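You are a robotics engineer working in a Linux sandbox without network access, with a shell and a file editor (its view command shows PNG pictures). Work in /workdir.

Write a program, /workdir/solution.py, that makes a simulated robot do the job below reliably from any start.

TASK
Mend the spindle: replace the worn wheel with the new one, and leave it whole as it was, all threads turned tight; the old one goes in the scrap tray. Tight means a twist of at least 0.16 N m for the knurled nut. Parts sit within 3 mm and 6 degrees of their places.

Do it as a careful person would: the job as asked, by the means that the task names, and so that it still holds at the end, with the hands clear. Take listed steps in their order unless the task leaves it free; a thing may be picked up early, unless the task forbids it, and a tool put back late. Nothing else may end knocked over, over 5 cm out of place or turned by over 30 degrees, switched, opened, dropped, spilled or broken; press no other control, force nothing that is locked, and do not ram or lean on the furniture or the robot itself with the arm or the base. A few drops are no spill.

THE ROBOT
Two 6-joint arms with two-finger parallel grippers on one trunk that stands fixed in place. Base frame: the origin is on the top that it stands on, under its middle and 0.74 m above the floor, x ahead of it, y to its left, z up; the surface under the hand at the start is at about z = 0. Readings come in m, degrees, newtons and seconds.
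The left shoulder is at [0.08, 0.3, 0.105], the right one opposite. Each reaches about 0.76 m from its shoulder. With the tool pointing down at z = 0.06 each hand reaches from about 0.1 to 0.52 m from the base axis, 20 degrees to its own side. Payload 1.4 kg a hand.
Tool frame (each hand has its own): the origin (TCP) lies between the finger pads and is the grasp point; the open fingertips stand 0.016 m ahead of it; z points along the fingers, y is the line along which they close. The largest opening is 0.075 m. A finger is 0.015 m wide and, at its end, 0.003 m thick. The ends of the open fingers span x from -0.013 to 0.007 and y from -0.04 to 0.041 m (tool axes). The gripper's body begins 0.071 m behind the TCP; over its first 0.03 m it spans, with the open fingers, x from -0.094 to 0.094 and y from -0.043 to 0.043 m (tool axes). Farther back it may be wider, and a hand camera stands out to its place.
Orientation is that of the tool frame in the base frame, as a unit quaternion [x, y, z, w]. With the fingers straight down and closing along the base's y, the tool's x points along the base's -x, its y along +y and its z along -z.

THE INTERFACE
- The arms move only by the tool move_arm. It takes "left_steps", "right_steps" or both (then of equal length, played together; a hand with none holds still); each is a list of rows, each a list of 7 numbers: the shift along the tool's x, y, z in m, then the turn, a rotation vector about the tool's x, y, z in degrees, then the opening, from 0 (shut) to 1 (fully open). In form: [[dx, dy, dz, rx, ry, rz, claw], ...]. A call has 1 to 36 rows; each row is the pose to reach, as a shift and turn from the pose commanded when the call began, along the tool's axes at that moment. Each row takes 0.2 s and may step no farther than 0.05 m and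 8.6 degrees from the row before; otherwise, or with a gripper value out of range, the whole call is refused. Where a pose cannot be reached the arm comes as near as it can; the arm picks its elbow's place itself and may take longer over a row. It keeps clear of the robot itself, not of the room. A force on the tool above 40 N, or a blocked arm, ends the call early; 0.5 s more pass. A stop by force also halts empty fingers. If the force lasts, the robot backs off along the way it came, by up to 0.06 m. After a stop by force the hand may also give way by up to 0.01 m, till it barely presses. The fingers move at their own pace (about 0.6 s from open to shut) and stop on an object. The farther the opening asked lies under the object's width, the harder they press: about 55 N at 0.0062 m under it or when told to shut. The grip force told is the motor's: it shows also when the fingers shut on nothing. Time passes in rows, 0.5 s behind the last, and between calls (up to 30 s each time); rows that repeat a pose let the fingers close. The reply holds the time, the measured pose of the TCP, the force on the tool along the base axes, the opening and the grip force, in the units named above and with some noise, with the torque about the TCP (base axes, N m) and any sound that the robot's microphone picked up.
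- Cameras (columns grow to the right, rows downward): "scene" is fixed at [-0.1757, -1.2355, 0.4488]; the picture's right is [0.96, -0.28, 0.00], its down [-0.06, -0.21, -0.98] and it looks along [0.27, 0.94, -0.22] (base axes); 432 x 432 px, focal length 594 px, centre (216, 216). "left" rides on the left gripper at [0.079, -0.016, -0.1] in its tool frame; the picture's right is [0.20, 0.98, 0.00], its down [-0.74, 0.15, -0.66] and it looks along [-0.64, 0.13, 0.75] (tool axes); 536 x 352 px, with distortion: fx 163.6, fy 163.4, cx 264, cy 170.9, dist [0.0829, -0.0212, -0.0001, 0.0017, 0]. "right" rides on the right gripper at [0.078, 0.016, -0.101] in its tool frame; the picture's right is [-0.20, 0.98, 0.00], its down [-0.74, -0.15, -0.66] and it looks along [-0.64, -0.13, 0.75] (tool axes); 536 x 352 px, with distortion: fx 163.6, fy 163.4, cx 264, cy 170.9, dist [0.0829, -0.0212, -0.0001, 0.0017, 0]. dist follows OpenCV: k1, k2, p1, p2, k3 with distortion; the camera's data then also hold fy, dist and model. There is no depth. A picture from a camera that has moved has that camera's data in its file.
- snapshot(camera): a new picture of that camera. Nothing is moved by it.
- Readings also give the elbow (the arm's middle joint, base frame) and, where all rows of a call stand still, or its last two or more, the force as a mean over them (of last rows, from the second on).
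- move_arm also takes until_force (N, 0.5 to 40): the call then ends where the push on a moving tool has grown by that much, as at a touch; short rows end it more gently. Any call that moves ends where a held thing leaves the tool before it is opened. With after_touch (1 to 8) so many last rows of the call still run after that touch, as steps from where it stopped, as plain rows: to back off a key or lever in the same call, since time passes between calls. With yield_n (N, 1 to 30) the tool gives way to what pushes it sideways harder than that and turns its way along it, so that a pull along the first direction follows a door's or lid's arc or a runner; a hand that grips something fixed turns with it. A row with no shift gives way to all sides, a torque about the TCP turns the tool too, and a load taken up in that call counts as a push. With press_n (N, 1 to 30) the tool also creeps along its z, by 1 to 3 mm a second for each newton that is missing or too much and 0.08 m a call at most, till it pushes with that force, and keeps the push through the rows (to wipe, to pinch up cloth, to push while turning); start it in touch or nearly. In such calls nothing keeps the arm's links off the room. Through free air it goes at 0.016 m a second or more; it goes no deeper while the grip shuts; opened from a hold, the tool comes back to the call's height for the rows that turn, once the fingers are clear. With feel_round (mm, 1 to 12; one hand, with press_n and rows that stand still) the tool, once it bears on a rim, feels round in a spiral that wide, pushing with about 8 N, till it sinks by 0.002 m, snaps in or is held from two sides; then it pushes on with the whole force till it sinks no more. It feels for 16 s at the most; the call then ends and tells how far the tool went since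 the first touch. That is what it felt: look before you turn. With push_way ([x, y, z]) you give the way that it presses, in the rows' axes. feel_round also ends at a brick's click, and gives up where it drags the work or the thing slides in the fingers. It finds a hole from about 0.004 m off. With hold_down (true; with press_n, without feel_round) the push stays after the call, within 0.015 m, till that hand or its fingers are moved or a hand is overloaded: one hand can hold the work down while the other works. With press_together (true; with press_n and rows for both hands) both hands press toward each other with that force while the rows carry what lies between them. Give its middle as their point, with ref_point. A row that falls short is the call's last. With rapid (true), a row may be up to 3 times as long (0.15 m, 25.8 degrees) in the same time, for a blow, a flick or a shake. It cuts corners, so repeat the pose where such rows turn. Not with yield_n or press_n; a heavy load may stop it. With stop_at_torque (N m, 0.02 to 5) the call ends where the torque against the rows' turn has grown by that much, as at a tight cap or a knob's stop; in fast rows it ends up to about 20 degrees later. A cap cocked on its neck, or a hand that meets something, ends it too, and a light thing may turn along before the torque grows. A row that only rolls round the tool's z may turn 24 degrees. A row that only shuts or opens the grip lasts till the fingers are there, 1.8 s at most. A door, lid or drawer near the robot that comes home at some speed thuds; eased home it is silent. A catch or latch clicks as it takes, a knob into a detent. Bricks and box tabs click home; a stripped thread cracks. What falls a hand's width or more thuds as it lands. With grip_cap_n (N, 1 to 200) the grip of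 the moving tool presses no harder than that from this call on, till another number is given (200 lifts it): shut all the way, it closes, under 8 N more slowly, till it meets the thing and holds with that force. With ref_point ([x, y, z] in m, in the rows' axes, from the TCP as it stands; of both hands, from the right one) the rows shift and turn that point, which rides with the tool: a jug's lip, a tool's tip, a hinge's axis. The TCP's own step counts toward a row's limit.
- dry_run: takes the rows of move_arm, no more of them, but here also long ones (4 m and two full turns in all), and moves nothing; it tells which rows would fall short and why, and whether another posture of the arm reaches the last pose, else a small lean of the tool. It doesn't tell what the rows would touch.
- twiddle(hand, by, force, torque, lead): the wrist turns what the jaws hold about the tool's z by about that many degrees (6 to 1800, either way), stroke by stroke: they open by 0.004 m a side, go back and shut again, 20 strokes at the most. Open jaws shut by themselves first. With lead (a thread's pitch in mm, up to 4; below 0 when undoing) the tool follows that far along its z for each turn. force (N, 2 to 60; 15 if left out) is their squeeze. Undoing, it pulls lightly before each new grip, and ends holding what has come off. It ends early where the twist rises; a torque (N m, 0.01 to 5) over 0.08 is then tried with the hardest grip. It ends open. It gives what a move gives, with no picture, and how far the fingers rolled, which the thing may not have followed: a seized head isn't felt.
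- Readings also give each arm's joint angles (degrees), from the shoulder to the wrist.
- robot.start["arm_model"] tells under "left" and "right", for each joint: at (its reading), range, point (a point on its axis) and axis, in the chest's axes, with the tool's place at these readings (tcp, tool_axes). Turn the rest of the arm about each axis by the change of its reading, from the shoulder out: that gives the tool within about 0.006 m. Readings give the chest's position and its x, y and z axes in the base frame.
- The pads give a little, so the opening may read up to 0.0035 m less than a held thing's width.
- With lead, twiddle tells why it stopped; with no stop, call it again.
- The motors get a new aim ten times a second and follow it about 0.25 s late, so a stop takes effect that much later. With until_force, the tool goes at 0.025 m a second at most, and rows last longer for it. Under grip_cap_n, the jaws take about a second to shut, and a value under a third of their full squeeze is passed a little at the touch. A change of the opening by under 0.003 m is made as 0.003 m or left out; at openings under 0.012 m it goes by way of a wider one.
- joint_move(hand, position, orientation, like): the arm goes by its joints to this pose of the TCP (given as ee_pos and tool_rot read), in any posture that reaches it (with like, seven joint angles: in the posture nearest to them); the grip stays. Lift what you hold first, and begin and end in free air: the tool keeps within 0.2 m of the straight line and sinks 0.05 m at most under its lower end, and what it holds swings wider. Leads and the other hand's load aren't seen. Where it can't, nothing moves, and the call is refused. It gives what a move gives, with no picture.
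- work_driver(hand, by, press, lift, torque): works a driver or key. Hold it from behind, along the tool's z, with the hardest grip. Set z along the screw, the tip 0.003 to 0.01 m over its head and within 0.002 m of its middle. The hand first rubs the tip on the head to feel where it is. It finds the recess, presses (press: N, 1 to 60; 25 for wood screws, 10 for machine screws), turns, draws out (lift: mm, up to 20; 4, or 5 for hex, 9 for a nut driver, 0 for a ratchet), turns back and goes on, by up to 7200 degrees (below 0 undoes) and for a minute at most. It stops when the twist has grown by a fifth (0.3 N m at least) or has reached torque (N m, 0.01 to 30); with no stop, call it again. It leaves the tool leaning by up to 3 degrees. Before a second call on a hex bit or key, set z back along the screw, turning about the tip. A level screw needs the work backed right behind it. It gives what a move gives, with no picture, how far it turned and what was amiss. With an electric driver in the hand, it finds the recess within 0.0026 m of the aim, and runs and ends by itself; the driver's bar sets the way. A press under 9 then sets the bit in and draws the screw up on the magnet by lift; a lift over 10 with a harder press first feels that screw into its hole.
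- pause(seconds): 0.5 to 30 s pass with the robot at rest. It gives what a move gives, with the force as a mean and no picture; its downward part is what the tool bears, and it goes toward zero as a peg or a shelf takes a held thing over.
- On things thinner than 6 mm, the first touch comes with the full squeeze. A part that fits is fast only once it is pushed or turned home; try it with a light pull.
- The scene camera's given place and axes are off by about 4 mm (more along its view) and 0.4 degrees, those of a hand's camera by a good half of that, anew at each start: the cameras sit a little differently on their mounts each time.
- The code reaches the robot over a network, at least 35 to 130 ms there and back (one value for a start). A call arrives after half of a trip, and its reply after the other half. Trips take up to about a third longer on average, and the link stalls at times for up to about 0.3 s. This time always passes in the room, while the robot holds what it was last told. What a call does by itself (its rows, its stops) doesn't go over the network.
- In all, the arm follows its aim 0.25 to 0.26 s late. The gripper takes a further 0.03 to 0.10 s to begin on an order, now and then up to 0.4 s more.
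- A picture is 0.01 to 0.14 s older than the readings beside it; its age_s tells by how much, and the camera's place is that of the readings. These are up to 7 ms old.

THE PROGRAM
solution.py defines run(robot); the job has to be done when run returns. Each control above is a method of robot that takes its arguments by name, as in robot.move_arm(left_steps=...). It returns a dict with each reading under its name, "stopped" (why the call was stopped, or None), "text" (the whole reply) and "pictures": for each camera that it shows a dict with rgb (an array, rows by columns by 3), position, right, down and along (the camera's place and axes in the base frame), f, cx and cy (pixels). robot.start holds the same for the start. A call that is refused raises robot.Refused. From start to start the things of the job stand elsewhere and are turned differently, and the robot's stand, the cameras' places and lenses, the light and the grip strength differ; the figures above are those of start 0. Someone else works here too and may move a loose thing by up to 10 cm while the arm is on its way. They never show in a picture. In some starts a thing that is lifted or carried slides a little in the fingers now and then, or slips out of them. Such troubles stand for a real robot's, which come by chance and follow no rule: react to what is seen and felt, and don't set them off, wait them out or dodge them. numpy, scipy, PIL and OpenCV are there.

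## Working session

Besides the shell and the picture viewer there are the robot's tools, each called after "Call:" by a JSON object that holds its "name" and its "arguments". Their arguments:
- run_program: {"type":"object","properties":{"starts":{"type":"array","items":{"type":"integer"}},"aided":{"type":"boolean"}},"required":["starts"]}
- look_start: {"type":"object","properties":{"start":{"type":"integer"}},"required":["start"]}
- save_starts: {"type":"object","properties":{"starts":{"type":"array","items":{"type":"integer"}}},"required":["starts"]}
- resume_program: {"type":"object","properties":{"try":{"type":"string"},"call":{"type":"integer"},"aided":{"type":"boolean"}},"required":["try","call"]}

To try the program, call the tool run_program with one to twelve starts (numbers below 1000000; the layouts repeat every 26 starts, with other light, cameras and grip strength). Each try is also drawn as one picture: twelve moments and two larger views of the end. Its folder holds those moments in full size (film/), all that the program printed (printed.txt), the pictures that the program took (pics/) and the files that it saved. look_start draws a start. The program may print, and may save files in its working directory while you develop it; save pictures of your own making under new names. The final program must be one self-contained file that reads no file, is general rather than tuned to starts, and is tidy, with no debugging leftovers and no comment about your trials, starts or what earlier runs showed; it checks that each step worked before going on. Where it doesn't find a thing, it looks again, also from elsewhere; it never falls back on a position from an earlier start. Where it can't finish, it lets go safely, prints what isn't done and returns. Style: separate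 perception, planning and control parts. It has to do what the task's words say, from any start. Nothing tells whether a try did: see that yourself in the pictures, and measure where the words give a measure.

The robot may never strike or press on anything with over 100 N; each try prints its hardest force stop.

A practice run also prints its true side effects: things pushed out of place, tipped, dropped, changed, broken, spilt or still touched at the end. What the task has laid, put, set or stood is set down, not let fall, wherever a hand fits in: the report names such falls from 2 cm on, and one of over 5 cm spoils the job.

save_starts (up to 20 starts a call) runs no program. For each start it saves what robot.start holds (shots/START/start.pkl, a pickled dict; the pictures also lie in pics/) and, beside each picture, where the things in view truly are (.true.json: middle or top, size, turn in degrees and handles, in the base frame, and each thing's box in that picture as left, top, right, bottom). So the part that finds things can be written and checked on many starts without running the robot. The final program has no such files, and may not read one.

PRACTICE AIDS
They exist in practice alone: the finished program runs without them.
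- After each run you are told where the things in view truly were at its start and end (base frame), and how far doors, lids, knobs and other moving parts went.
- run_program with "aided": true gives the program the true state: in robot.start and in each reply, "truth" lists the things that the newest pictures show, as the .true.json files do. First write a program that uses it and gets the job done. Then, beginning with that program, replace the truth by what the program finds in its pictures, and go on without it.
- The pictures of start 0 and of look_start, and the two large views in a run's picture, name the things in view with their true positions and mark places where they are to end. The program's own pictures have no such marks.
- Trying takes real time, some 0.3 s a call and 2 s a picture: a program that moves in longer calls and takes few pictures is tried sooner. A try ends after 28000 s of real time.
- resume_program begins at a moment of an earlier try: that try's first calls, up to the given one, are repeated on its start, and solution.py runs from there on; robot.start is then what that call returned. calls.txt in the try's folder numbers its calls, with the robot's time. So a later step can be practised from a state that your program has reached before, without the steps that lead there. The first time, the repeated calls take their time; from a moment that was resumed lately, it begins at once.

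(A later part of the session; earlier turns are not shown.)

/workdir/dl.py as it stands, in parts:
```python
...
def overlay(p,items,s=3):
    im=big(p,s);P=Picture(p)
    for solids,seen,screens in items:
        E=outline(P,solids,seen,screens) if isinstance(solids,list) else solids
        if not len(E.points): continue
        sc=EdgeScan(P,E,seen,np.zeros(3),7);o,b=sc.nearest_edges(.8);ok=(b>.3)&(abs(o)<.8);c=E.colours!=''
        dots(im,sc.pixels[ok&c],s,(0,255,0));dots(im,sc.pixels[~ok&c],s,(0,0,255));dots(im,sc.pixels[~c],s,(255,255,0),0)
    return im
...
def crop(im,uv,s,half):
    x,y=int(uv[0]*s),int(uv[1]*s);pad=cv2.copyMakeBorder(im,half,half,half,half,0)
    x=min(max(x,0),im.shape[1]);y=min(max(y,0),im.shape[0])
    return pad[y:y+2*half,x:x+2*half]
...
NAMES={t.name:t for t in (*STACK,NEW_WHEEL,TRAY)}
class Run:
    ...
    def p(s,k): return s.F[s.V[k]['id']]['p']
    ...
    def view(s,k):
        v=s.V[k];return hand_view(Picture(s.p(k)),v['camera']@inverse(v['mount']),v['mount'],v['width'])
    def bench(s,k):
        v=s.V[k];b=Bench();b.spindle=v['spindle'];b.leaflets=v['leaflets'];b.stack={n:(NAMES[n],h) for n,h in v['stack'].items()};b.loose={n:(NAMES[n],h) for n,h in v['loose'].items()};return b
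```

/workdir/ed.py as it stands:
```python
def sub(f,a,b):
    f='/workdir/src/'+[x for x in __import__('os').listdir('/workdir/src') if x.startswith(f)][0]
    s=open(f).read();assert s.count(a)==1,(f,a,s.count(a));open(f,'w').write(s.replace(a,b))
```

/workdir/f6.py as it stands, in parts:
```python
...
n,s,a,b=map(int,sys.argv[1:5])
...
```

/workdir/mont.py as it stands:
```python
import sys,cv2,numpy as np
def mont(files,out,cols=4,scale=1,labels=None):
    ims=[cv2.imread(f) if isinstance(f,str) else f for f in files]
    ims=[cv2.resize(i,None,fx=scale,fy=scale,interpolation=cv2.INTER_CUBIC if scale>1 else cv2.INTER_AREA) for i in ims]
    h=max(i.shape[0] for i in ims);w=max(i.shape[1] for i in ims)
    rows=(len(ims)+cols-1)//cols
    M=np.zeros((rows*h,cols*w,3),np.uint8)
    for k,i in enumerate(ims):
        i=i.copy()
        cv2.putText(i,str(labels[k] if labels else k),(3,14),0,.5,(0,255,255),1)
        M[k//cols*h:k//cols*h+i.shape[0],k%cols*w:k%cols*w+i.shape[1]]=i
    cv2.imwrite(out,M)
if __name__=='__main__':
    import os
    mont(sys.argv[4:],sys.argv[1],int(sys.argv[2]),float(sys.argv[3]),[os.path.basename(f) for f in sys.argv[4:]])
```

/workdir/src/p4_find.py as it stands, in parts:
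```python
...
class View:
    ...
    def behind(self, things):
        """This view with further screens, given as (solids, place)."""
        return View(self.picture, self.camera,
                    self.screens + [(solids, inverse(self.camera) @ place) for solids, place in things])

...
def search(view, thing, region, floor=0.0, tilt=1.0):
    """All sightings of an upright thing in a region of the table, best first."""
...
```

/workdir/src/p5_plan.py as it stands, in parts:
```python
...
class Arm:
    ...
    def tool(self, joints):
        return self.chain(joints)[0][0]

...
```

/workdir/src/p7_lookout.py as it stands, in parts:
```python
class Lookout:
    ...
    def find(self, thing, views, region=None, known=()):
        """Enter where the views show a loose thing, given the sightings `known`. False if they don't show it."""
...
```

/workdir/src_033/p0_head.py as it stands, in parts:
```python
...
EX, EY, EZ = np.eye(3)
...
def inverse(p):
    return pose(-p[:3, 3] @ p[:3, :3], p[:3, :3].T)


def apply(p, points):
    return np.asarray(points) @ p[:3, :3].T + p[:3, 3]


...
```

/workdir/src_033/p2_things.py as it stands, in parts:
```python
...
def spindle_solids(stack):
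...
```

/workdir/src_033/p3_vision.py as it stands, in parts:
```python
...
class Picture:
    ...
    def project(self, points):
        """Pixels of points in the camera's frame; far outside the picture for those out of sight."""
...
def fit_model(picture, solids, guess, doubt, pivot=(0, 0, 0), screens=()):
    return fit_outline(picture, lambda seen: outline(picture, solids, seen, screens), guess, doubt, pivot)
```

Call:
{"name": "run_program", "arguments": {"starts": [112,113,114,115,116,117,118,119,120,121,122,123]}}

```text
start 112: the program ran to its end; ended at 826 s after 451 calls; force stops 0; side effects: none; picture: runs/037_start112/film.png
truly, at the start (base frame, m): new wheel middle [0.246, -0.272, 0.016], turned 173.0 degrees; wheel guard middle [0.2, -0.07, 0.117], turned -90.0 degrees; worn wheel middle [0.2, -0.07, 0.09], turned -90.0 degrees; scrap tray middle [0.186, 0.22, 0.015], turned -100.0 degrees; leaflet middle [0.462, -0.077, 0.133], turned -91.0 degrees; guide pillar middle [0.099, -0.595, 0.053], turned -90.0 degrees; die spring middle [0.245, -0.665, 0.015], turned -90.0 degrees; guide pillar middle [0.051, -0.595, 0.053], turned -90.0 degrees
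truly, at the end (base frame, m): new wheel middle [0.2, -0.07, 0.09], turned -107.0 degrees; wheel guard middle [0.2, -0.07, 0.117], turned -90.0 degrees; worn wheel middle [0.189, 0.219, 0.02], turned -20.0 degrees; scrap top [0.186, 0.22, 0.004], turned -100.0 degrees; guide pillar middle [0.099, -0.595, 0.053], turned -90.0 degrees; guide pillar middle [0.051, -0.595, 0.053], turned -90.0 degrees; punch middle [0.099, -0.64, 0.034], turned -90.0 degrees; die bush middle [0.18, -0.65, 0.011], turned -90.0 degrees; scrap tray middle [0.186, 0.22, 0.015], turned -100.0 degrees; die spring middle [0.245, -0.665, 0.015], turned -90.0 degrees; punch middle [0.051, -0.64, 0.034], turned -90.0 degrees; tumbler lid middle [0.22, 0.665, 0.011], turned -90.0 degrees; white tool block middle [0.075, -0.67, 0.013], turned -90.0 degrees
Trouble: the guard slipped out of the fingers.
Trouble: the guard slipped out of the fingers.
Trouble: the guard does not lie as it did.
The new wheel is on, the nut is tight, the guard is back and the worn wheel lies in the scrap tray.

start 113: the program ran to its end; ended at 808 s after 479 calls; force stops 0; side effects: none; picture: runs/037_start113/film.png
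truly, at the start (base frame, m): new wheel middle [0.118, -0.457, 0.016], turned -47.0 degrees; wheel flange middle [0.2, -0.17, 0.113], turned -90.0 degrees; wheel guard middle [0.2, -0.17, 0.117], turned -90.0 degrees; knurled nut middle [0.2, -0.17, 0.127], turned -90.0 degrees; worn wheel middle [0.2, -0.17, 0.09], turned -90.0 degrees; leaflet middle [0.449, -0.185, 0.133], turned -93.0 degrees; scrap tray middle [0.283, 0.134, 0.015], turned -96.0 degrees; lid knob middle [0.15, 0.42, 0.01], turned -90.0 degrees; tumbler lid middle [0.22, 0.565, 0.011], turned -90.0 degrees; spring board middle [0.035, 0.525, 0.01], turned -90.0 degrees
truly, at the end (base frame, m): new wheel middle [0.2, -0.17, 0.09], turned 93.0 degrees; wheel flange middle [0.2, -0.17, 0.113], turned -94.0 degrees; wheel guard middle [0.2, -0.17, 0.117], turned -90.0 degrees; worn wheel middle [0.282, 0.139, 0.02], turned -67.0 degrees; scrap top [0.283, 0.134, 0.004], turned -96.0 degrees; guide pillar middle [0.099, -0.695, 0.053], turned -90.0 degrees; guide pillar middle [0.051, -0.695, 0.053], turned -90.0 degrees; leaflet middle [0.449, -0.185, 0.133], turned -93.0 degrees; die bush middle [0.18, -0.75, 0.011], turned -90.0 degrees; scrap tray middle [0.283, 0.134, 0.015], turned -96.0 degrees; punch middle [0.051, -0.74, 0.034], turned -90.0 degrees; die spring middle [0.245, -0.765, 0.015], turned -90.0 degrees; white tool block middle [0.075, -0.77, 0.013], turned -90.0 degrees
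Trouble: the flange slipped out of the fingers.
Trouble: the flange slipped out of the fingers.
Trouble: the guard slipped out of the fingers.
Trouble: the guard does not go on the spindle in this grip.
The new wheel is on, the nut is tight, the guard is back and the worn wheel lies in the scrap tray.

start 114: the program ran to its end; ended at 810 s after 465 calls; force stops 0; side effects: none; picture: runs/037_start114/film.png
truly, at the start (base frame, m): new wheel middle [0.27, -0.081, 0.016], turned -167.0 degrees; wheel flange middle [0.2, 0.08, 0.113], turned -90.0 degrees; wheel guard middle [0.2, 0.08, 0.117], turned -90.0 degrees; worn wheel middle [0.2, 0.08, 0.09], turned -90.0 degrees; scrap top [0.24, 0.309, 0.004], turned -72.0 degrees; scrap tray middle [0.24, 0.309, 0.015], turned -72.0 degrees; leaflet middle [0.459, 0.146, 0.133], turned -94.0 degrees; die spring middle [0.245, -0.515, 0.015], turned -90.0 degrees; lid knob middle [0.15, 0.67, 0.01], turned -90.0 degrees
truly, at the end (base frame, m): new wheel middle [0.2, 0.08, 0.09], turned 173.0 degrees; wheel flange middle [0.2, 0.08, 0.113], turned -93.0 degrees; wheel guard middle [0.2, 0.08, 0.117], turned -90.0 degrees; worn wheel middle [0.24, 0.31, 0.02], turned -3.0 degrees; scrap top [0.24, 0.309, 0.004], turned -72.0 degrees; guide pillar middle [0.099, -0.445, 0.053], turned -90.0 degrees; punch middle [0.099, -0.49, 0.034], turned -90.0 degrees; die bush middle [0.18, -0.5, 0.011], turned -90.0 degrees; guide pillar middle [0.051, -0.445, 0.053], turned -90.0 degrees; die spring middle [0.245, -0.515, 0.015], turned -90.0 degrees; punch middle [0.051, -0.49, 0.034], turned -90.0 degrees; white tool block middle [0.075, -0.52, 0.013], turned -90.0 degrees; scrap tray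 middle [0.24, 0.309, 0.015], turned -72.0 degrees; lid knob middle [0.15, 0.67, 0.01], turned -90.0 degrees; bowl nut middle [0.035, 0.67, 0.014], turned -90.0 degrees; leaflet middle [0.459, 0.146, 0.133], turned -94.0 degrees
Trouble: the guard slipped out of the fingers.
Trouble: the flange slipped out of the fingers.
The new wheel is on, the nut is tight, the guard is back and the worn wheel lies in the scrap tray.

start 115: the program ran to its end; ended at 711 s after 413 calls; force stops 0; side effects: none; picture: runs/037_start115/film.png
truly, at the start (base frame, m): new wheel middle [0.304, -0.131, 0.016], turned -67.0 degrees; wheel flange middle [0.2, -0.07, 0.113], turned -90.0 degrees; wheel guard middle [0.2, -0.07, 0.117], turned -90.0 degrees; worn wheel middle [0.2, -0.07, 0.09], turned -90.0 degrees; scrap top [0.235, 0.181, 0.004], turned -56.0 degrees; leaflet middle [0.459, -0.188, 0.133], turned -89.0 degrees; scrap tray middle [0.235, 0.181, 0.015], turned -56.0 degrees; guide pillar middle [0.099, -0.595, 0.053], turned -90.0 degrees; die spring middle [0.245, -0.665, 0.015], turned -90.0 degrees; guide pillar middle [0.051, -0.595, 0.053], turned -90.0 degrees; punch middle [0.099, -0.64, 0.034], turned -90.0 degrees; tumbler lid middle [0.22, 0.665, 0.011], turned -90.0 degrees
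truly, at the end (base frame, m): new wheel middle [0.2, -0.07, 0.09], turned -17.0 degrees; wheel flange middle [0.2, -0.07, 0.113], turned -90.0 degrees; wheel guard middle [0.2, -0.07, 0.117], turned -90.0 degrees; worn wheel middle [0.234, 0.183, 0.02], turned -80.0 degrees; guide pillar middle [0.099, -0.595, 0.053], turned -90.0 degrees; guide pillar middle [0.051, -0.595, 0.053], turned -90.0 degrees; punch middle [0.099, -0.64, 0.034], turned -90.0 degrees; die bush middle [0.18, -0.65, 0.011], turned -90.0 degrees; punch middle [0.051, -0.64, 0.034], turned -90.0 degrees; die spring middle [0.245, -0.665, 0.015], turned -90.0 degrees; white tool block middle [0.075, -0.67, 0.013], turned -90.0 degrees; scrap tray middle [0.235, 0.181, 0.015], turned -56.0 degrees; leaflet middle [0.459, -0.188, 0.133], turned -89.0 degrees
The new wheel is on, the nut is tight, the guard is back and the worn wheel lies in the scrap tray.

start 116: the program ran to its end; ended at 761 s after 426 calls; force stops 0; side effects: none; picture: runs/037_start116/film.png
truly, at the start (base frame, m): new wheel middle [0.173, -0.482, 0.016], turned 146.0 degrees; wheel flange middle [0.2, -0.17, 0.113], turned -90.0 degrees; wheel guard middle [0.2, -0.17, 0.117], turned -90.0 degrees; knurled nut middle [0.2, -0.17, 0.127], turned -90.0 degrees; worn wheel middle [0.2, -0.17, 0.09], turned -90.0 degrees; scrap top [0.149, 0.059, 0.004], turned -86.0 degrees; leaflet middle [0.427, -0.105, 0.133], turned -88.0 degrees; lid knob middle [0.15, 0.42, 0.01], turned -90.0 degrees; tumbler lid middle [0.22, 0.565, 0.011], turned -90.0 degrees; scrap tray middle [0.149, 0.059, 0.015], turned -86.0 degrees; bowl nut middle [0.035, 0.42, 0.014], turned -90.0 degrees; thick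 washer middle [0.035, 0.485, 0.017], turned -90.0 degrees; coil spring middle [0.035, 0.53, 0.027], turned -90.0 degrees; spring board middle [0.035, 0.525, 0.01], turned -90.0 degrees
truly, at the end (base frame, m): new wheel middle [0.2, -0.17, 0.09], turned -93.0 degrees; wheel flange middle [0.2, -0.17, 0.113], turned -92.0 degrees; wheel guard middle [0.2, -0.17, 0.117], turned -90.0 degrees; knurled nut middle [0.2, -0.17, 0.127], turned -46.0 degrees; worn wheel middle [0.149, 0.064, 0.02], turned -82.0 degrees; scrap top [0.149, 0.059, 0.004], turned -86.0 degrees; lid knob middle [0.15, 0.42, 0.01], turned -90.0 degrees; tumbler lid middle [0.22, 0.565, 0.011], turned -90.0 degrees; bowl nut middle [0.035, 0.42, 0.014], turned -90.0 degrees; thick washer middle [0.035, 0.485, 0.017], turned -90.0 degrees; coil spring middle [0.035, 0.53, 0.027], turned -90.0 degrees; spring board middle [0.035, 0.525, 0.01], turned -90.0 degrees; guide pillar middle [0.099, -0.695, 0.053], turned -90.0 degrees; guide pillar middle [0.051, -0.695, 0.053], turned -90.0 degrees; die bush middle [0.18, -0.75, 0.011], turned -90.0 degrees; punch middle [0.051, -0.74, 0.034], turned -90.0 degrees
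Trouble: the new wheel slipped out of the fingers.
The new wheel is on, the nut is tight, the guard is back and the worn wheel lies in the scrap tray.

start 117: the program ran to its end; ended at 744 s after 424 calls; force stops 0; side effects: none; picture: runs/037_start117/film.png
truly, at the start (base frame, m): new wheel middle [0.249, -0.339, 0.016], turned -159.0 degrees; wheel flange middle [0.2, -0.17, 0.113], turned -90.0 degrees; wheel guard middle [0.2, -0.17, 0.117], turned -90.0 degrees; knurled nut middle [0.2, -0.17, 0.127], turned -90.0 degrees; worn wheel middle [0.2, -0.17, 0.09], turned -90.0 degrees; scrap top [0.176, 0.129, 0.004], turned -78.0 degrees; leaflet middle [0.484, -0.078, 0.133], turned -88.0 degrees; lid knob middle [0.15, 0.42, 0.01], turned -90.0 degrees; scrap tray middle [0.176, 0.129, 0.015], turned -78.0 degrees; tumbler lid middle [0.22, 0.565, 0.011], turned -90.0 degrees; bowl nut middle [0.035, 0.42, 0.014], turned -90.0 degrees; thick washer middle [0.035, 0.485, 0.017], turned -90.0 degrees; coil spring middle [0.035, 0.53, 0.027], turned -90.0 degrees; spring board middle [0.035, 0.525, 0.01], turned -90.0 degrees
truly, at the end (base frame, m): new wheel middle [0.2, -0.17, 0.09], turned -89.0 degrees; wheel flange middle [0.2, -0.17, 0.113], turned -90.0 degrees; wheel guard middle [0.2, -0.17, 0.117], turned -90.0 degrees; knurled nut middle [0.2, -0.17, 0.127], turned -45.0 degrees; worn wheel middle [0.178, 0.133, 0.02], turned -60.0 degrees; scrap top [0.176, 0.129, 0.004], turned -78.0 degrees; lid knob middle [0.15, 0.42, 0.01], turned -90.0 degrees; tumbler lid middle [0.22, 0.565, 0.011], turned -90.0 degrees; bowl nut middle [0.035, 0.42, 0.014], turned -90.0 degrees; thick washer middle [0.035, 0.485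, 0.017], turned -90.0 degrees; coil spring middle [0.035, 0.53, 0.027], turned -90.0 degrees; spring board middle [0.035, 0.525, 0.01], turned -90.0 degrees; guide pillar middle [0.099, -0.695, 0.053], turned -90.0 degrees; guide pillar middle [0.051, -0.695, 0.053], turned -90.0 degrees; die bush middle [0.18, -0.75, 0.011], turned -90.0 degrees; punch middle [0.051, -0.74, 0.034], turned -90.0 degrees
The new wheel is on, the nut is tight, the guard is back and the worn wheel lies in the scrap tray.

start 118: the program ran to its end; ended at 749 s after 419 calls; force stops 0; side effects: none; picture: runs/037_start118/film.png
truly, at the start (base frame, m): new wheel middle [0.225, -0.373, 0.016], turned -88.0 degrees; wheel guard middle [0.2, -0.17, 0.117], turned -90.0 degrees; worn wheel middle [0.2, -0.17, 0.09], turned -90.0 degrees; scrap top [0.163, 0.1, 0.004], turned -96.0 degrees; leaflet middle [0.429, -0.143, 0.133], turned -91.0 degrees; scrap tray middle [0.163, 0.1, 0.015], turned -96.0 degrees; tumbler lid middle [0.22, 0.565, 0.011], turned -90.0 degrees
truly, at the end (base frame, m): new wheel middle [0.2, -0.17, 0.09], turned 3.0 degrees; wheel guard middle [0.2, -0.17, 0.117], turned -90.0 degrees; worn wheel middle [0.162, 0.103, 0.02], turned -59.0 degrees; guide pillar middle [0.099, -0.695, 0.053], turned -90.0 degrees; guide pillar middle [0.051, -0.695, 0.053], turned -90.0 degrees; die bush middle [0.18, -0.75, 0.011], turned -90.0 degrees; punch middle [0.051, -0.74, 0.034], turned -90.0 degrees; die spring middle [0.245, -0.765, 0.015], turned -90.0 degrees; leaflet middle [0.429, -0.143, 0.133], turned -91.0 degrees; scrap tray middle [0.163, 0.1, 0.015], turned -96.0 degrees; white tool block middle [0.075, -0.77,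 0.013], turned -90.0 degrees
The new wheel is on, the nut is tight, the guard is back and the worn wheel lies in the scrap tray.

start 119: the program ran to its end; ended at 800 s after 467 calls; force stops 0; side effects: none; picture: runs/037_start119/film.png
truly, at the start (base frame, m): new wheel middle [0.21, -0.377, 0.016], turned 157.0 degrees; wheel flange middle [0.2, -0.17, 0.113], turned -90.0 degrees; wheel guard middle [0.2, -0.17, 0.117], turned -90.0 degrees; worn wheel middle [0.2, -0.17, 0.09], turned -90.0 degrees; scrap top [0.2, 0.055, 0.004], turned -72.0 degrees; leaflet middle [0.429, -0.094, 0.133], turned -86.0 degrees; scrap tray middle [0.2, 0.055, 0.015], turned -72.0 degrees; tumbler lid middle [0.22, 0.565, 0.011], turned -90.0 degrees
truly, at the end (base frame, m): new wheel middle [0.2, -0.17, 0.09], turned 177.0 degrees; wheel flange middle [0.2, -0.17, 0.113], turned -137.0 degrees; wheel guard middle [0.2, -0.17, 0.117], turned -90.0 degrees; worn wheel middle [0.201, 0.058, 0.02], turned -56.0 degrees; scrap top [0.2, 0.055, 0.004], turned -72.0 degrees; guide pillar middle [0.099, -0.695, 0.053], turned -90.0 degrees; guide pillar middle [0.051, -0.695, 0.053], turned -90.0 degrees; die bush middle [0.18, -0.75, 0.011], turned -90.0 degrees; punch middle [0.051, -0.74, 0.034], turned -90.0 degrees; die spring middle [0.245, -0.765, 0.015], turned -90.0 degrees; white tool block middle [0.075, -0.77, 0.013], turned -90.0 degrees; leaflet middle [0.429, -0.094, 0.133], turned -86.0 degrees; scrap tray middle [0.2, 0.055, 0.015], turned -72.0 degrees
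Trouble: the guard slipped out of the fingers.
Trouble: the worn wheel slipped out of the fingers.
Trouble: the flange slipped out of the fingers.
The new wheel is on, the nut is tight, the guard is back and the worn wheel lies in the scrap tray.

start 120: the program ran to its end; ended at 775 s after 435 calls; force stops 0; side effects: none; picture: runs/037_start120/film.png
truly, at the start (base frame, m): new wheel middle [0.151, -0.248, 0.016], turned 80.0 degrees; wheel flange middle [0.15, -0.02, 0.113], turned -90.0 degrees; wheel guard middle [0.15, -0.02, 0.117], turned -90.0 degrees; knurled nut middle [0.15, -0.02, 0.127], turned -90.0 degrees; worn wheel middle [0.15, -0.02, 0.09], turned -90.0 degrees; scrap tray middle [0.267, 0.262, 0.015], turned -51.0 degrees; die spring middle [0.195, -0.615, 0.015], turned -90.0 degrees; die bush middle [0.13, -0.6, 0.011], turned -90.0 degrees; guide pillar middle [0.049, -0.545, 0.053], turned -90.0 degrees; punch middle [0.049, -0.59, 0.034], turned -90.0 degrees; guide pillar middle [0.001, -0.545, 0.053], turned -90.0 degrees; punch middle [0.001, -0.59, 0.034], turned -90.0 degrees; white tool block middle [0.025, -0.62, 0.013], turned -90.0 degrees; leaflet middle [0.361, -0.111, 0.133], turned -96.0 degrees
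truly, at the end (base frame, m): new wheel middle [0.15, -0.02, 0.09], turned 142.0 degrees; wheel flange middle [0.15, -0.02, 0.113], turned -90.0 degrees; wheel guard middle [0.15, -0.02, 0.117], turned -90.0 degrees; knurled nut middle [0.15, -0.02, 0.127], turned -54.0 degrees; worn wheel middle [0.267, 0.264, 0.02], turned -31.0 degrees; scrap top [0.267, 0.262, 0.004], turned -51.0 degrees; guide pillar middle [0.049, -0.545, 0.053], turned -90.0 degrees; die bush middle [0.13, -0.6, 0.011], turned -90.0 degrees; guide pillar middle [0.001, -0.545, 0.053], turned -90.0 degrees; die spring middle [0.195, -0.615, 0.015], turned -90.0 degrees; punch middle [0.049, -0.59, 0.034], turned -90.0 degrees; scrap tray middle [0.267, 0.262, 0.015], turned -51.0 degrees; punch middle [0.001, -0.59, 0.034], turned -90.0 degrees; white tool block middle [0.025, -0.62, 0.013], turned -90.0 degrees; leaflet middle [0.361, -0.111, 0.133], turned -96.0 degrees
Trouble: the guard slipped out of the fingers.
The new wheel is on, the nut is tight, the guard is back and the worn wheel lies in the scrap tray.

start 121: the program ran to its end; ended at 753 s after 420 calls; force stops 0; side effects: none; picture: runs/037_start121/film.png
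truly, at the start (base frame, m): new wheel middle [0.247, -0.2, 0.016], turned -75.0 degrees; wheel flange middle [0.2, -0.07, 0.113], turned -90.0 degrees; wheel guard middle [0.2, -0.07, 0.117], turned -90.0 degrees; worn wheel middle [0.2, -0.07, 0.09], turned -90.0 degrees; scrap tray middle [0.244, 0.244, 0.015], turned -104.0 degrees; leaflet middle [0.451, -0.052, 0.133], turned -89.0 degrees; guide pillar middle [0.099, -0.595, 0.053], turned -90.0 degrees; die spring middle [0.245, -0.665, 0.015], turned -90.0 degrees; guide pillar middle [0.051, -0.595, 0.053], turned -90.0 degrees; punch middle [0.099, -0.64, 0.034], turned -90.0 degrees; punch middle [0.051, -0.64, 0.034], turned -90.0 degrees
truly, at the end (base frame, m): new wheel middle [0.2, -0.07, 0.09], turned -95.0 degrees; wheel flange middle [0.2, -0.07, 0.113], turned -90.0 degrees; wheel guard middle [0.2, -0.07, 0.117], turned -90.0 degrees; worn wheel middle [0.245, 0.244, 0.02], turned -19.0 degrees; scrap top [0.245, 0.244, 0.004], turned -104.0 degrees; guide pillar middle [0.099, -0.595, 0.053], turned -90.0 degrees; guide pillar middle [0.051, -0.595, 0.053], turned -90.0 degrees; scrap tray middle [0.245, 0.244, 0.015], turned -104.0 degrees; die bush middle [0.18, -0.65, 0.011], turned -90.0 degrees; punch middle [0.051, -0.64, 0.034], turned -90.0 degrees; tumbler lid middle [0.22, 0.665, 0.011], turned -90.0 degrees; die spring middle [0.245, -0.665, 0.015], turned -90.0 degrees; white tool block middle [0.075, -0.67, 0.013], turned -90.0 degrees
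The new wheel is on, the nut is tight, the guard is back and the worn wheel lies in the scrap tray.

start 122: the program ran to its end; ended at 738 s after 412 calls; force stops 0; side effects: none; picture: runs/037_start122/film.png
truly, at the start (base frame, m): new wheel middle [0.142, -0.17, 0.016], turned -8.0 degrees; wheel flange middle [0.2, 0.03, 0.113], turned -90.0 degrees; wheel guard middle [0.2, 0.03, 0.117], turned -90.0 degrees; worn wheel middle [0.2, 0.03, 0.09], turned -90.0 degrees; scrap top [0.268, 0.26, 0.004], turned -80.0 degrees; scrap tray middle [0.268, 0.26, 0.015], turned -80.0 degrees; leaflet middle [0.395, -0.096, 0.133], turned -89.0 degrees; guide pillar middle [0.099, -0.495, 0.053], turned -90.0 degrees; die spring middle [0.245, -0.565, 0.015], turned -90.0 degrees; die bush middle [0.18, -0.55, 0.011], turned -90.0 degrees; punch middle [0.099, -0.54, 0.034], turned -90.0 degrees; guide pillar middle [0.051, -0.495, 0.053], turned -90.0 degrees; white tool block middle [0.075, -0.57, 0.013], turned -90.0 degrees
truly, at the end (base frame, m): new wheel middle [0.2, 0.03, 0.09], turned 62.0 degrees; wheel flange middle [0.2, 0.03, 0.113], turned -90.0 degrees; wheel guard middle [0.2, 0.03, 0.117], turned -90.0 degrees; worn wheel middle [0.268, 0.26, 0.02], turned -33.0 degrees; scrap top [0.268, 0.26, 0.004], turned -80.0 degrees; guide pillar middle [0.099, -0.495, 0.053], turned -90.0 degrees; punch middle [0.099, -0.54, 0.034], turned -90.0 degrees; guide pillar middle [0.051, -0.495, 0.053], turned -90.0 degrees; die bush middle [0.18, -0.55, 0.011], turned -90.0 degrees; die spring middle [0.245, -0.565, 0.015], turned -90.0 degrees; punch middle [0.051, -0.54, 0.034], turned -90.0 degrees; white tool block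 middle [0.075, -0.57, 0.013], turned -90.0 degrees; scrap tray middle [0.268, 0.26, 0.015], turned -80.0 degrees; leaflet middle [0.395, -0.096, 0.133], turned -89.0 degrees
The new wheel is on, the nut is tight, the guard is back and the worn wheel lies in the scrap tray.

start 123: the program ran to its end; ended at 871 s after 349 calls; force stops 0; side effects: none; picture: runs/037_start123/film.png
truly, at the start (base frame, m): new wheel middle [0.094, -0.094, 0.016], turned -157.0 degrees; wheel flange middle [0.2, -0.07, 0.113], turned -90.0 degrees; wheel guard middle [0.2, -0.07, 0.117], turned -90.0 degrees; knurled nut middle [0.2, -0.07, 0.127], turned -90.0 degrees; worn wheel middle [0.2, -0.07, 0.09], turned -90.0 degrees; scrap top [0.231, 0.223, 0.004], turned -71.0 degrees; scrap tray middle [0.231, 0.223, 0.015], turned -71.0 degrees; leaflet middle [0.49, 0.013, 0.133], turned -99.0 degrees; lid knob middle [0.15, 0.52, 0.01], turned -90.0 degrees; tumbler lid middle [0.22, 0.665, 0.011], turned -90.0 degrees; bowl nut middle [0.035, 0.52, 0.014], turned -90.0 degrees
truly, at the end (base frame, m): new wheel middle [0.094, -0.094, 0.016], turned -157.0 degrees; wheel flange middle [0.339, -0.252, 0.007], turned -139.0 degrees; wheel guard middle [0.308, -0.371, 0.053], turned -169.0 degrees; knurled nut middle [0.439, -0.29, 0.007], turned -107.0 degrees; worn wheel middle [0.232, 0.227, 0.02], turned -79.0 degrees; scrap top [0.231, 0.223, 0.004], turned -71.0 degrees; lid knob middle [0.15, 0.52, 0.01], turned -90.0 degrees; guide pillar middle [0.099, -0.595, 0.053], turned -90.0 degrees; guide pillar middle [0.051, -0.595, 0.053], turned -90.0 degrees; bowl nut middle [0.035, 0.52, 0.014], turned -90.0 degrees; punch middle [0.099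, -0.64, 0.034], turned -90.0 degrees; die bush middle [0.18, -0.65, 0.011], turned -90.0 degrees; tumbler lid middle [0.22, 0.665, 0.011], turned -90.0 degrees; scrap tray middle [0.231, 0.223, 0.015], turned -71.0 degrees; die spring middle [0.245, -0.665, 0.015], turned -90.0 degrees; punch middle [0.051, -0.64, 0.034], turned -90.0 degrees
Trouble: the fingers did not get round the new wheel.
Trouble: the fingers did not get round the new wheel.
Trouble: the fingers did not get round the new wheel.
Trouble: the fingers did not get round the new wheel.
Trouble: the fingers did not get round the new wheel.
Trouble: the fingers did not get round the new wheel.
Trouble: the fingers did not get round the new wheel.
Trouble: the fingers did not get round the new wheel.
Trouble: the fingers did not get round the new wheel.
Trouble: the fingers did not get round the new wheel.
Trouble: the fingers did not get round the new wheel.
Trouble: the fingers did not get round the new wheel.
Stopped: the new wheel could not be brought to the spindle.
Not done: new wheel to the spindle, flange to the spindle, nut to the spindle, guard to the spindle.
```

```bash
cd /workdir && grep -E "survey|  arm|^.*spindle \[" runs/037_start123/notes.txt | cut -c1-200;  grep -A34 -m1 "STEP new wheel" runs/037_start123/notes.txt | cut -c1-200
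```

```text
[13 19s] survey left [ 0.0769 -0.019  -0.1039] 3 [191.9 -74.1  -3.9] z[0. 0.] yaw -0.5
[23 36s] survey right [ 0.0789  0.014  -0.1005] 3 [199.6 -75.4  -1. ] z[0. 0.] yaw -0.5
[23 36s]   arm [0.0642 0.2994 0.109 ] [-0.   0.6 -0.   2.9 -0.6 -1.5]
[23 36s]   arm [ 0.0564 -0.2994  0.1061] [ 0.   0.2 -0.2  1.6 -1.  -2.1]
[23 36s] spindle [195.8 -74.8   0. ] z[0. 0.] yaw -0.5  leaflets ['[383.5  29.6   0. ] z[0. 0.] yaw -8.9', '[ 362.  -869.8    0. ] z[0. 0.] yaw 0.7', '[389.5 816.2   0. ] z[0. 0.] yaw 0.2'] 
[201 356s] STEP new wheel spindle
[201 356s]   route right 3 0.025 [0.03  0.019] [ 89. -15. 131.  58. -25.  78.]
[201 356s]   route right 4 0.025 [0.01  0.015] [ 58. -16. 108.  62.   1.  -2.]
[202 359s]   route right 3 0.025 [0.03  0.019] [ 89. -15. 131.  58. -25.  78.]
[204 363s]   look at new wheel [ 87.1 -95.2   2.6] z[0. 0.] yaw -0.0 [(0.99, 171)] 
[204 363s]   route left 3 0.025 [0.114 0.02 ] [-89.  28.  83.  69.  20. -89.]
[204 363s]   route left 3 0.025 [0.018 0.015] [-71.  19.  72.  69.   0.  -1.]
[204 363s]   route right 3 0.025 [0.015 0.11 ] [-45. -19.  95.  83.   0.   0.]
[206 370s]   route left 3 0.025 [0.113 0.019] [-89.  28.  83.  69.  20. -89.]
[208 377s]   look at new wheel [ 88.9 -98.7   8. ] z[0. 0.] yaw -0.0 [(0.98, 163)] 
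[208 377s]   route right 3 0.025 [0.11  0.019] [ 86. -15. 129.  65. -20.  85.]
[208 377s]   route right 4 0.025 [0.016 0.015] [ 58. -10. 102.  68.   1.  -2.]
[208 377s]   route left 3 0.025 [0.014 0.113] [ 45. -19.  96.  83.   0.   0.]
[210 386s]   route right 3 0.025 [0.11  0.019] [ 86. -15. 129.  65. -20.  85.]
[212 391s]   look at new wheel [ 87.  -95.1   2.3] z[0. 0.] yaw -0.0 [(0.97, 159)] 
[212 391s] TROUBLE the fingers did not get round the new wheel
[212 391s] STEP new wheel spindle
[212 391s]   route left 3 0.025 [0.114 0.019] [-89.  28.  83.  69.  20. -89.]
[212 391s]   route left 3 0.025 [0.018 0.015] [-71.  19.  72.  69.   0.  -1.]
[212 391s]   route right 3 0.025 [0.025 0.11 ] [-45. -19.  95.  83.   0.   0.]
[214 398s]   route left 3 0.025 [0.114 0.019] [-89.  28.  83.  69.  20. -89.]
[216 405s]   look at new wheel [ 89.5 -98.6   7.9] z[0. 0.] yaw -0.0 [(0.98, 165)] 
[216 405s]   route right 3 0.025 [0.11  0.019] [ 85. -15. 129.  65. -20.  85.]
[216 405s]   route right 4 0.025 [0.016 0.015] [ 58. -10. 102.  68.   1.  -2.]
[216 405s]   route left 3 0.025 [0.013 0.113] [ 45. -19.  96.  83.   0.   0.]
[218 414s]   route right 3 0.025 [0.11  0.019] [ 85. -15. 129.  65. -20.  85.]
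[220 419s]   look at new wheel [ 86.9 -95.3   2.2] z[0. 0.] yaw -0.0 [(0.96, 158)] 
[220 419s]   route left 3 0.025 [0.113 0.019] [-89.  28.  83.  69.  20. -89.]
[220 419s]   route left 3 0.025 [0.019 0.015] [-71.  19.  72.  69.   0.  -1.]
[220 419s]   route right 3 0.025 [0.026 0.11 ] [-45. -19.  95.  83.   0.   0.]
[222 427s]   route left 3 0.025 [0.113 0.019] [-89.  28.  83.  69.  20. -89.]
[224 434s]   look at new wheel [ 88.9 -98.4   7.9] z[0. 0.] yaw -0.0 [(0.98, 163)] 
[224 434s] TROUBLE the fingers did not get round the new wheel
[225 435s] STEP new wheel spindle
[225 435s]   route right 3 0.025 [0.11  0.019] [ 86. -15. 129.  65. -20.  85.]
```

```bash
cd /workdir && python3 - <<'E'
from ed import sub
sub('p8','''        for _ in range(3):
            place, plan =''','''        # The two hands don't place a part quite alike, so each new plan may be followed farther.
        for tolerance in (0.006, 0.012, 0.018):
            place, plan =''')
sub('p8','''            if np.linalg.norm(moved) > 0.006:
''','''            if np.linalg.norm(moved) > tolerance:
''')
E
cat > st.py <<'E'
import re,glob,sys,collections,numpy as np
D=collections.defaultdict(list)
for n in sys.argv[1:]:
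  for f in sorted(glob.glob(f'runs/{int(n):03d}_*/notes.txt')):
    r=f[5:-10].replace('_start','/');step=''
    for l in open(f):
        c=l[1:l.find(' ')];w=f'{r}@{c}'
        if m:=re.search(r'STEP (.*)',l): step=m[1]
        if m:=re.search(r'\]     spindle ([\d.]+) (\d+)',l): D['sp sup '+step].append((float(m[1]),w));D['sp cnt '+step].append((int(m[2]),w))
        if m:=re.search(r'on spindle (\D+) ([\d.]+) (\d+) \[ *(\S+) +(\S+) +(\S+) *\]',l): D['on sup '+m[1]].append((float(m[2]),w))
        if m:=re.search(r'took \w+ ([\d.]+)',l): D['width '+step.rsplit(' ',1)[0]].append((float(m[1])*1e3,w))
        if m:=re.search(r'look at (\D+) \[.*?\[\(([\d.]+), (\d+)',l): D['look sup '+m[1]].append((float(m[2]),w));D['look cnt '+m[1]].append((int(m[3]),w))
for k in sorted(D):
    v=sorted(D[k]);x=np.array([a for a,_ in v]);print(f'{k:26}{len(v):5}',np.percentile(x,[0,1,3,10,50,100]).round(2).tolist(),*[w for _,w in v[:2]])
E
python3 st.py 27 29 32 35 37
```

```text
look cnt flange             194 [0.0, 58.59, 76.95, 86.0, 93.0, 113.0] 027/74@229 035/105@237
look cnt guard              219 [0.0, 15.7, 47.0, 149.4, 210.0, 257.0] 037/112@417 035/106@386
look cnt new wheel          181 [0.0, 9.6, 86.4, 158.0, 165.0, 195.0] 029/80@202 032/96@287
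look cnt nut                186 [58.0, 62.85, 66.0, 70.0, 79.0, 96.0] 032/90@177 037/114@315
look cnt tray                62 [17.0, 62.14, 95.98, 105.1, 149.5, 178.0] 035/102@189 032/93@241
look cnt worn wheel          70 [35.0, 38.45, 43.07, 45.9, 58.0, 109.0] 027/69@191 027/69@245
look sup flange             194 [0.0, 0.63, 0.73, 0.77, 0.84, 0.95] 027/74@229 035/105@237
look sup guard              219 [0.0, 0.08, 0.67, 0.77, 0.84, 0.99] 037/112@417 035/106@386
look sup new wheel          181 [0.0, 0.06, 0.93, 0.96, 1.0, 1.0] 029/80@202 032/96@287
look sup nut                186 [0.59, 0.71, 0.77, 0.82, 0.9, 0.97] 032/90@177 032/89@267
look sup tray                62 [0.08, 0.37, 0.62, 0.69, 0.77, 0.93] 035/102@189 029/80@186
look sup worn wheel          70 [0.37, 0.39, 0.41, 0.47, 0.84, 0.88] 027/69@245 027/69@229
on sup flange                60 [0.66, 0.67, 0.69, 0.69, 0.74, 0.83] 029/82@257 032/96@350
on sup guard                 59 [0.34, 0.35, 0.53, 0.63, 0.7, 0.78] 032/91@37 032/91@37
on sup new wheel             57 [0.91, 0.92, 0.92, 0.95, 0.99, 1.0] 032/92@253 027/64@222
on sup nut                  763 [0.0, 0.52, 0.57, 0.62, 0.85, 0.99] 032/90@148 032/90@148
on sup worn wheel             2 [0.72, 0.72, 0.73, 0.74, 0.8, 0.89] 037/119@203 029/79@188
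sp cnt flange spindle       352 [195.0, 198.51, 202.06, 209.0, 225.5, 267.0] 032/96@350 027/70@260
sp cnt flange table         127 [205.0, 227.08, 234.78, 246.6, 274.0, 313.0] 035/109@163 027/71@161
sp cnt guard spindle        437 [88.0, 93.0, 97.0, 105.0, 124.0, 157.0] 032/88@398 032/94@405
sp cnt guard table          169 [0.0, 0.0, 0.0, 0.0, 245.0, 308.0] 035/100@101 035/100@101
sp cnt new wheel spindle    375 [87.0, 98.74, 105.0, 113.0, 136.0, 211.0] 032/94@244 035/104@211
sp cnt nut spindle          761 [218.0, 223.6, 229.0, 237.0, 260.0, 312.0] 029/79@307 032/96@373
sp cnt nut table            434 [205.0, 226.33, 233.99, 248.0, 283.5, 345.0] 032/96@177 032/96@162
sp cnt worn wheel tray      124 [138.0, 167.69, 176.69, 208.3, 236.5, 296.0] 029/79@188 037/119@203
sp sup flange spindle       352 [0.83, 0.87, 0.87, 0.9, 0.94, 0.99] 035/101@272 035/101@259
sp sup flange table         127 [0.76, 0.78, 0.82, 0.83, 0.88, 0.94] 035/101@156 035/109@163
sp sup guard spindle        437 [0.48, 0.5, 0.55, 0.6, 0.77, 0.96] 037/118@398 037/118@398
sp sup guard table          169 [0.0, 0.0, 0.0, 0.0, 0.72, 0.84] 035/100@101 035/100@101
sp sup new wheel spindle    375 [0.67, 0.75, 0.79, 0.86, 0.97, 1.0] 035/101@221 035/101@238
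sp sup nut spindle          761 [0.78, 0.81, 0.82, 0.86, 0.93, 0.97] 027/65@296 029/81@267
sp sup nut table            434 [0.73, 0.75, 0.78, 0.82, 0.91, 0.95] 027/65@49 029/81@46
sp sup worn wheel tray      124 [0.72, 0.73, 0.79, 0.81, 0.89, 1.0] 035/101@182 035/104@177
width flange                121 [24.1, 24.12, 24.2, 24.4, 24.8, 25.1] 032/93@217 032/93@295
width guard                 123 [24.6, 24.6, 24.67, 24.7, 24.8, 25.2] 032/94@36 032/96@37
width new wheel              61 [52.3, 52.36, 52.4, 52.4, 52.8, 53.4] 029/82@208 027/70@208
width nut                   120 [31.8, 31.8, 31.86, 31.9, 32.1, 32.9] 032/88@277 035/103@145
width worn wheel             60 [51.6, 51.9, 52.33, 52.4, 52.8, 53.0] 029/76@182 035/101@188
```

```bash
cd /workdir && grep -A40 "STEP guard spindle" runs/037_start118/notes.txt | grep -vE "route|  in " | cut -c1-190; cat f6.py; cat > f12.py <<'E'
from dl import *
ims=[]
for a in sys.argv[1:]:
    n,r=a.split('/');s,k=map(int,r.split('@'));R=Run(int(n),s);v=R.view(k);b=R.bench(k);V=R.V[k];tool=V['camera']@inverse(V['mount'])
    if V['part']: v=v.behind([(NAMES[V['part']].solids,tool@V['held'])])
    so=spindle_solids(b.stack.values())
    f=fit_model(v.picture,so,inverse(v.camera)@b.spindle,[.003]*3+[1.2]*3,apply(inverse(b.spindle),tool[:3,3]),v.screens);print(a,f[1:])
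    ims.append(crop(overlay(R.p(k),[(so,f.seen,v.screens)]),v.picture.project(apply(f.seen,.07*EZ)),3,270))
cv2.imwrite('v/a.png',np.hstack(ims))
E
python3 f12.py 37/118@398 37/118@402 35/100@31
```

```text
[382 700s] STEP guard spindle
[385 707s]   look at guard [ 320.7 -576.5   -0.1] z[0. 0.] yaw -89.9 [(0.83, 210)] 
[388 711s]   look at guard [ 322.2 -575.8   -0.5] z[0. 0.] yaw -89.8 [(0.81, 239)] 
[394 718s]   took right 0.0248 [55.9 -0.1 86.9] z[-33.3  -0.1] yaw -134.3 
[396 724s]     spindle 0.72 110
[396 724s]   fix [-1.5  0.1 -0.2] [-0.  -0.4 -0.2] load [ -4.5  -2.5 151.2] z[0.5 1.1] yaw -0.5 held [55.6  0.  87.4] z[-33.3   0.1] yaw -133.9 
[398 726s]     spindle 0.48 93
[398 726s]     spindle 0.48 93
[399 726s]     spindle 0.52 100
[399 726s]   fix [-0.1  0.4 -1.2] [-0.  -0.3  0.1] load [-3.2 -2.6 93.8] z[0.5 0.8] yaw 0.3 held [55.4 -0.2 87.7] z[-33.2   0.1] yaw -134.2 
[401 728s]     spindle 0.58 112
[401 728s]   fix [ 0.3 -0.6  0.1] [0.1 0.1 0.1] load [-1.6 -0.1 91.7] z[0.7 0.7] yaw 0.1 held [55.3 -0.3 87.6] z[-33.1   0.1] yaw -134.1 
[403 730s]     spindle 0.53 105
[403 730s]   fix [ 1.2 -0.3  0.8] [-0.3  0.7  0.2] load [-2.5 -2.1 88. ] z[1.6 1.1] yaw 0.4 held [55.4 -0.3 87.7] z[-33.2   0.1] yaw -134.2 
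[405 731s]     spindle 0.58 110
[405 731s]   fix [-0.2  0.2 -0.1] [-0. -0. -0.] load [-2.3 -0.3 87.7] z[0.7 0.7] yaw -0.0 held [55.4 -0.2 87.7] z[-33.2   0.1] yaw -134.1 
[407 733s]     spindle 0.58 108
[407 733s]   fix [-0.   0.2 -0.2] [ 0.1 -0.  -0. ] load [-1.7  0.1 86.2] z[0.6 0.7] yaw -0.2 held [55.3 -0.3 87.8] z[-33.2   0.1] yaw -134.0 
[414 740s]     spindle 0.64 130
[414 740s]   fix [ 1.2 -0.5 -0.7] [ 0.1  0.6 -0.3] load [ 1.4  0.5 61.9] z[ 0.3 -0.1] yaw -0.2 held [55.3 -0.5 88.2] z[-33.2   0.2] yaw -133.9 
[418 744s]     spindle 0.81 112
[418 744s]   fix [-1.5 -0.2  0.6] [ 0.1 -0.8  0.2]
[418 744s]     on spindle guard 0.63 175 [ 0.6  0.5 62.4] z[ 0.1 -0. ] yaw 1.1 
from dl import *
n,s,a,b=map(int,sys.argv[1:5])
L=log(n,s)['log']
for e in L[a:b+1]:
    r=e['r'];side='left' if 'left_steps' in e['kw'] else 'right'
    if e['name']=='move_arm': print(e['n'],side,len(e['kw'][side+'_steps']),np.round(e['kw'][side+'_steps'][-1],4),{k:v for k,v in e['kw'].items() if 'steps' not in k},r[side+'_ee_pos'],r[side+'_width'],r[side+'_wrist_force'],r[side+'_joint angles'],r['stopped'])
    else: print(e['n'],e['name'],e['kw'])
37/118@398 (np.float64(0.47892720306513414), 93)Traceback (most recent call last):
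  File "/workdir/f12.py", line 4, in <module>
    n,r=a.split('/');s,k=map(int,r.split('@'));R=Run(int(n),s);v=R.view(k);b=R.bench(k);V=R.V[k];tool=V['camera']@inverse(V['mount'])
                                                                 ~~~~~~^^^
  File "/workdir/dl.py", line 46, in view
    v=s.V[k];return hand_view(Picture(s.p(k)),v['camera']@inverse(v['mount']),v['mount'],v['width'])
      ~~~^^^
KeyError: 402
```

View /workdir/v/a.png

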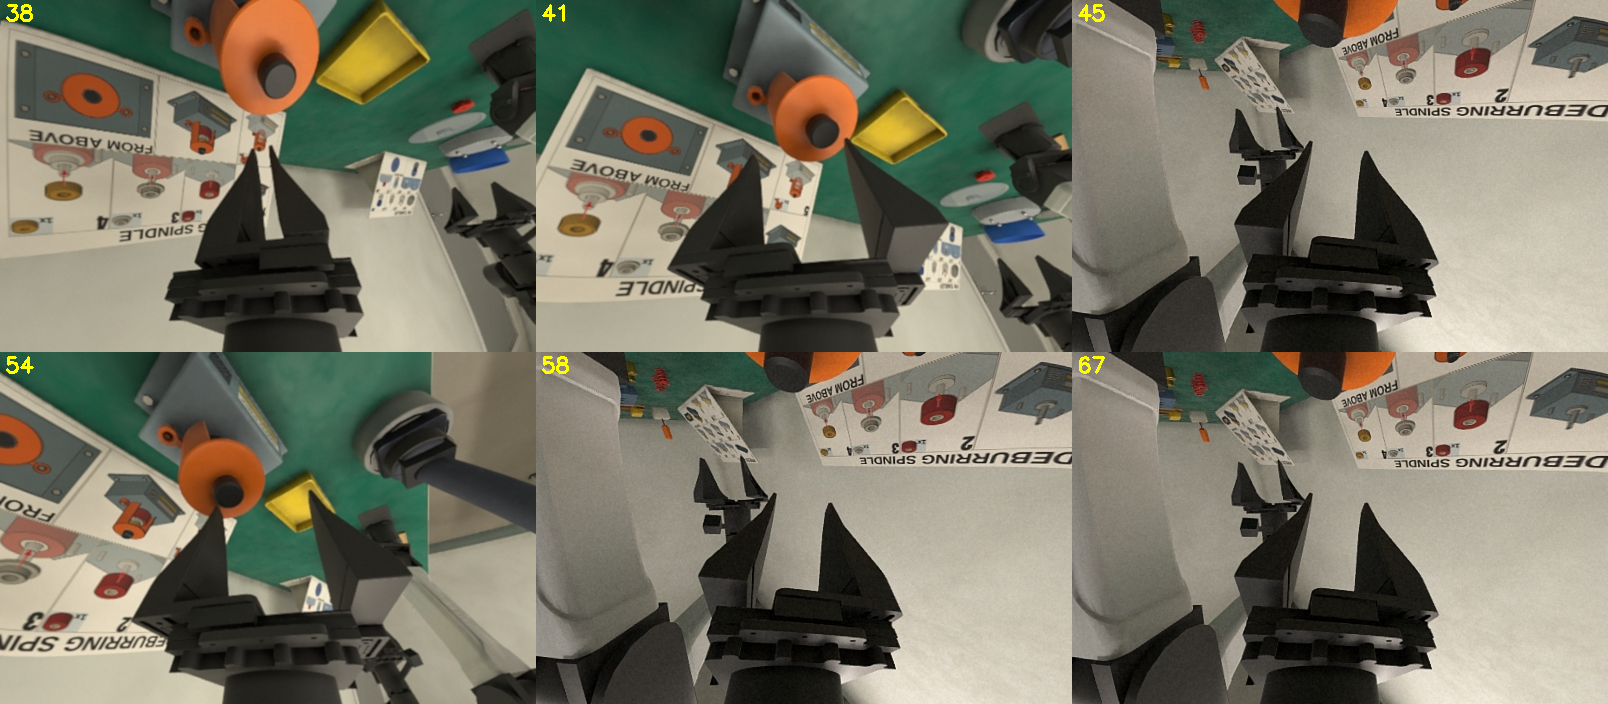

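```bash
cd /workdir && python3 f12.py 37/118@398 37/118@418 35/100@31
```

```text
37/118@398 (np.float64(0.47892720306513414), 93)
37/118@418 (np.float64(0.5887899423782085), 233)
35/100@31 (np.float64(0.6830423940149626), 284)
```

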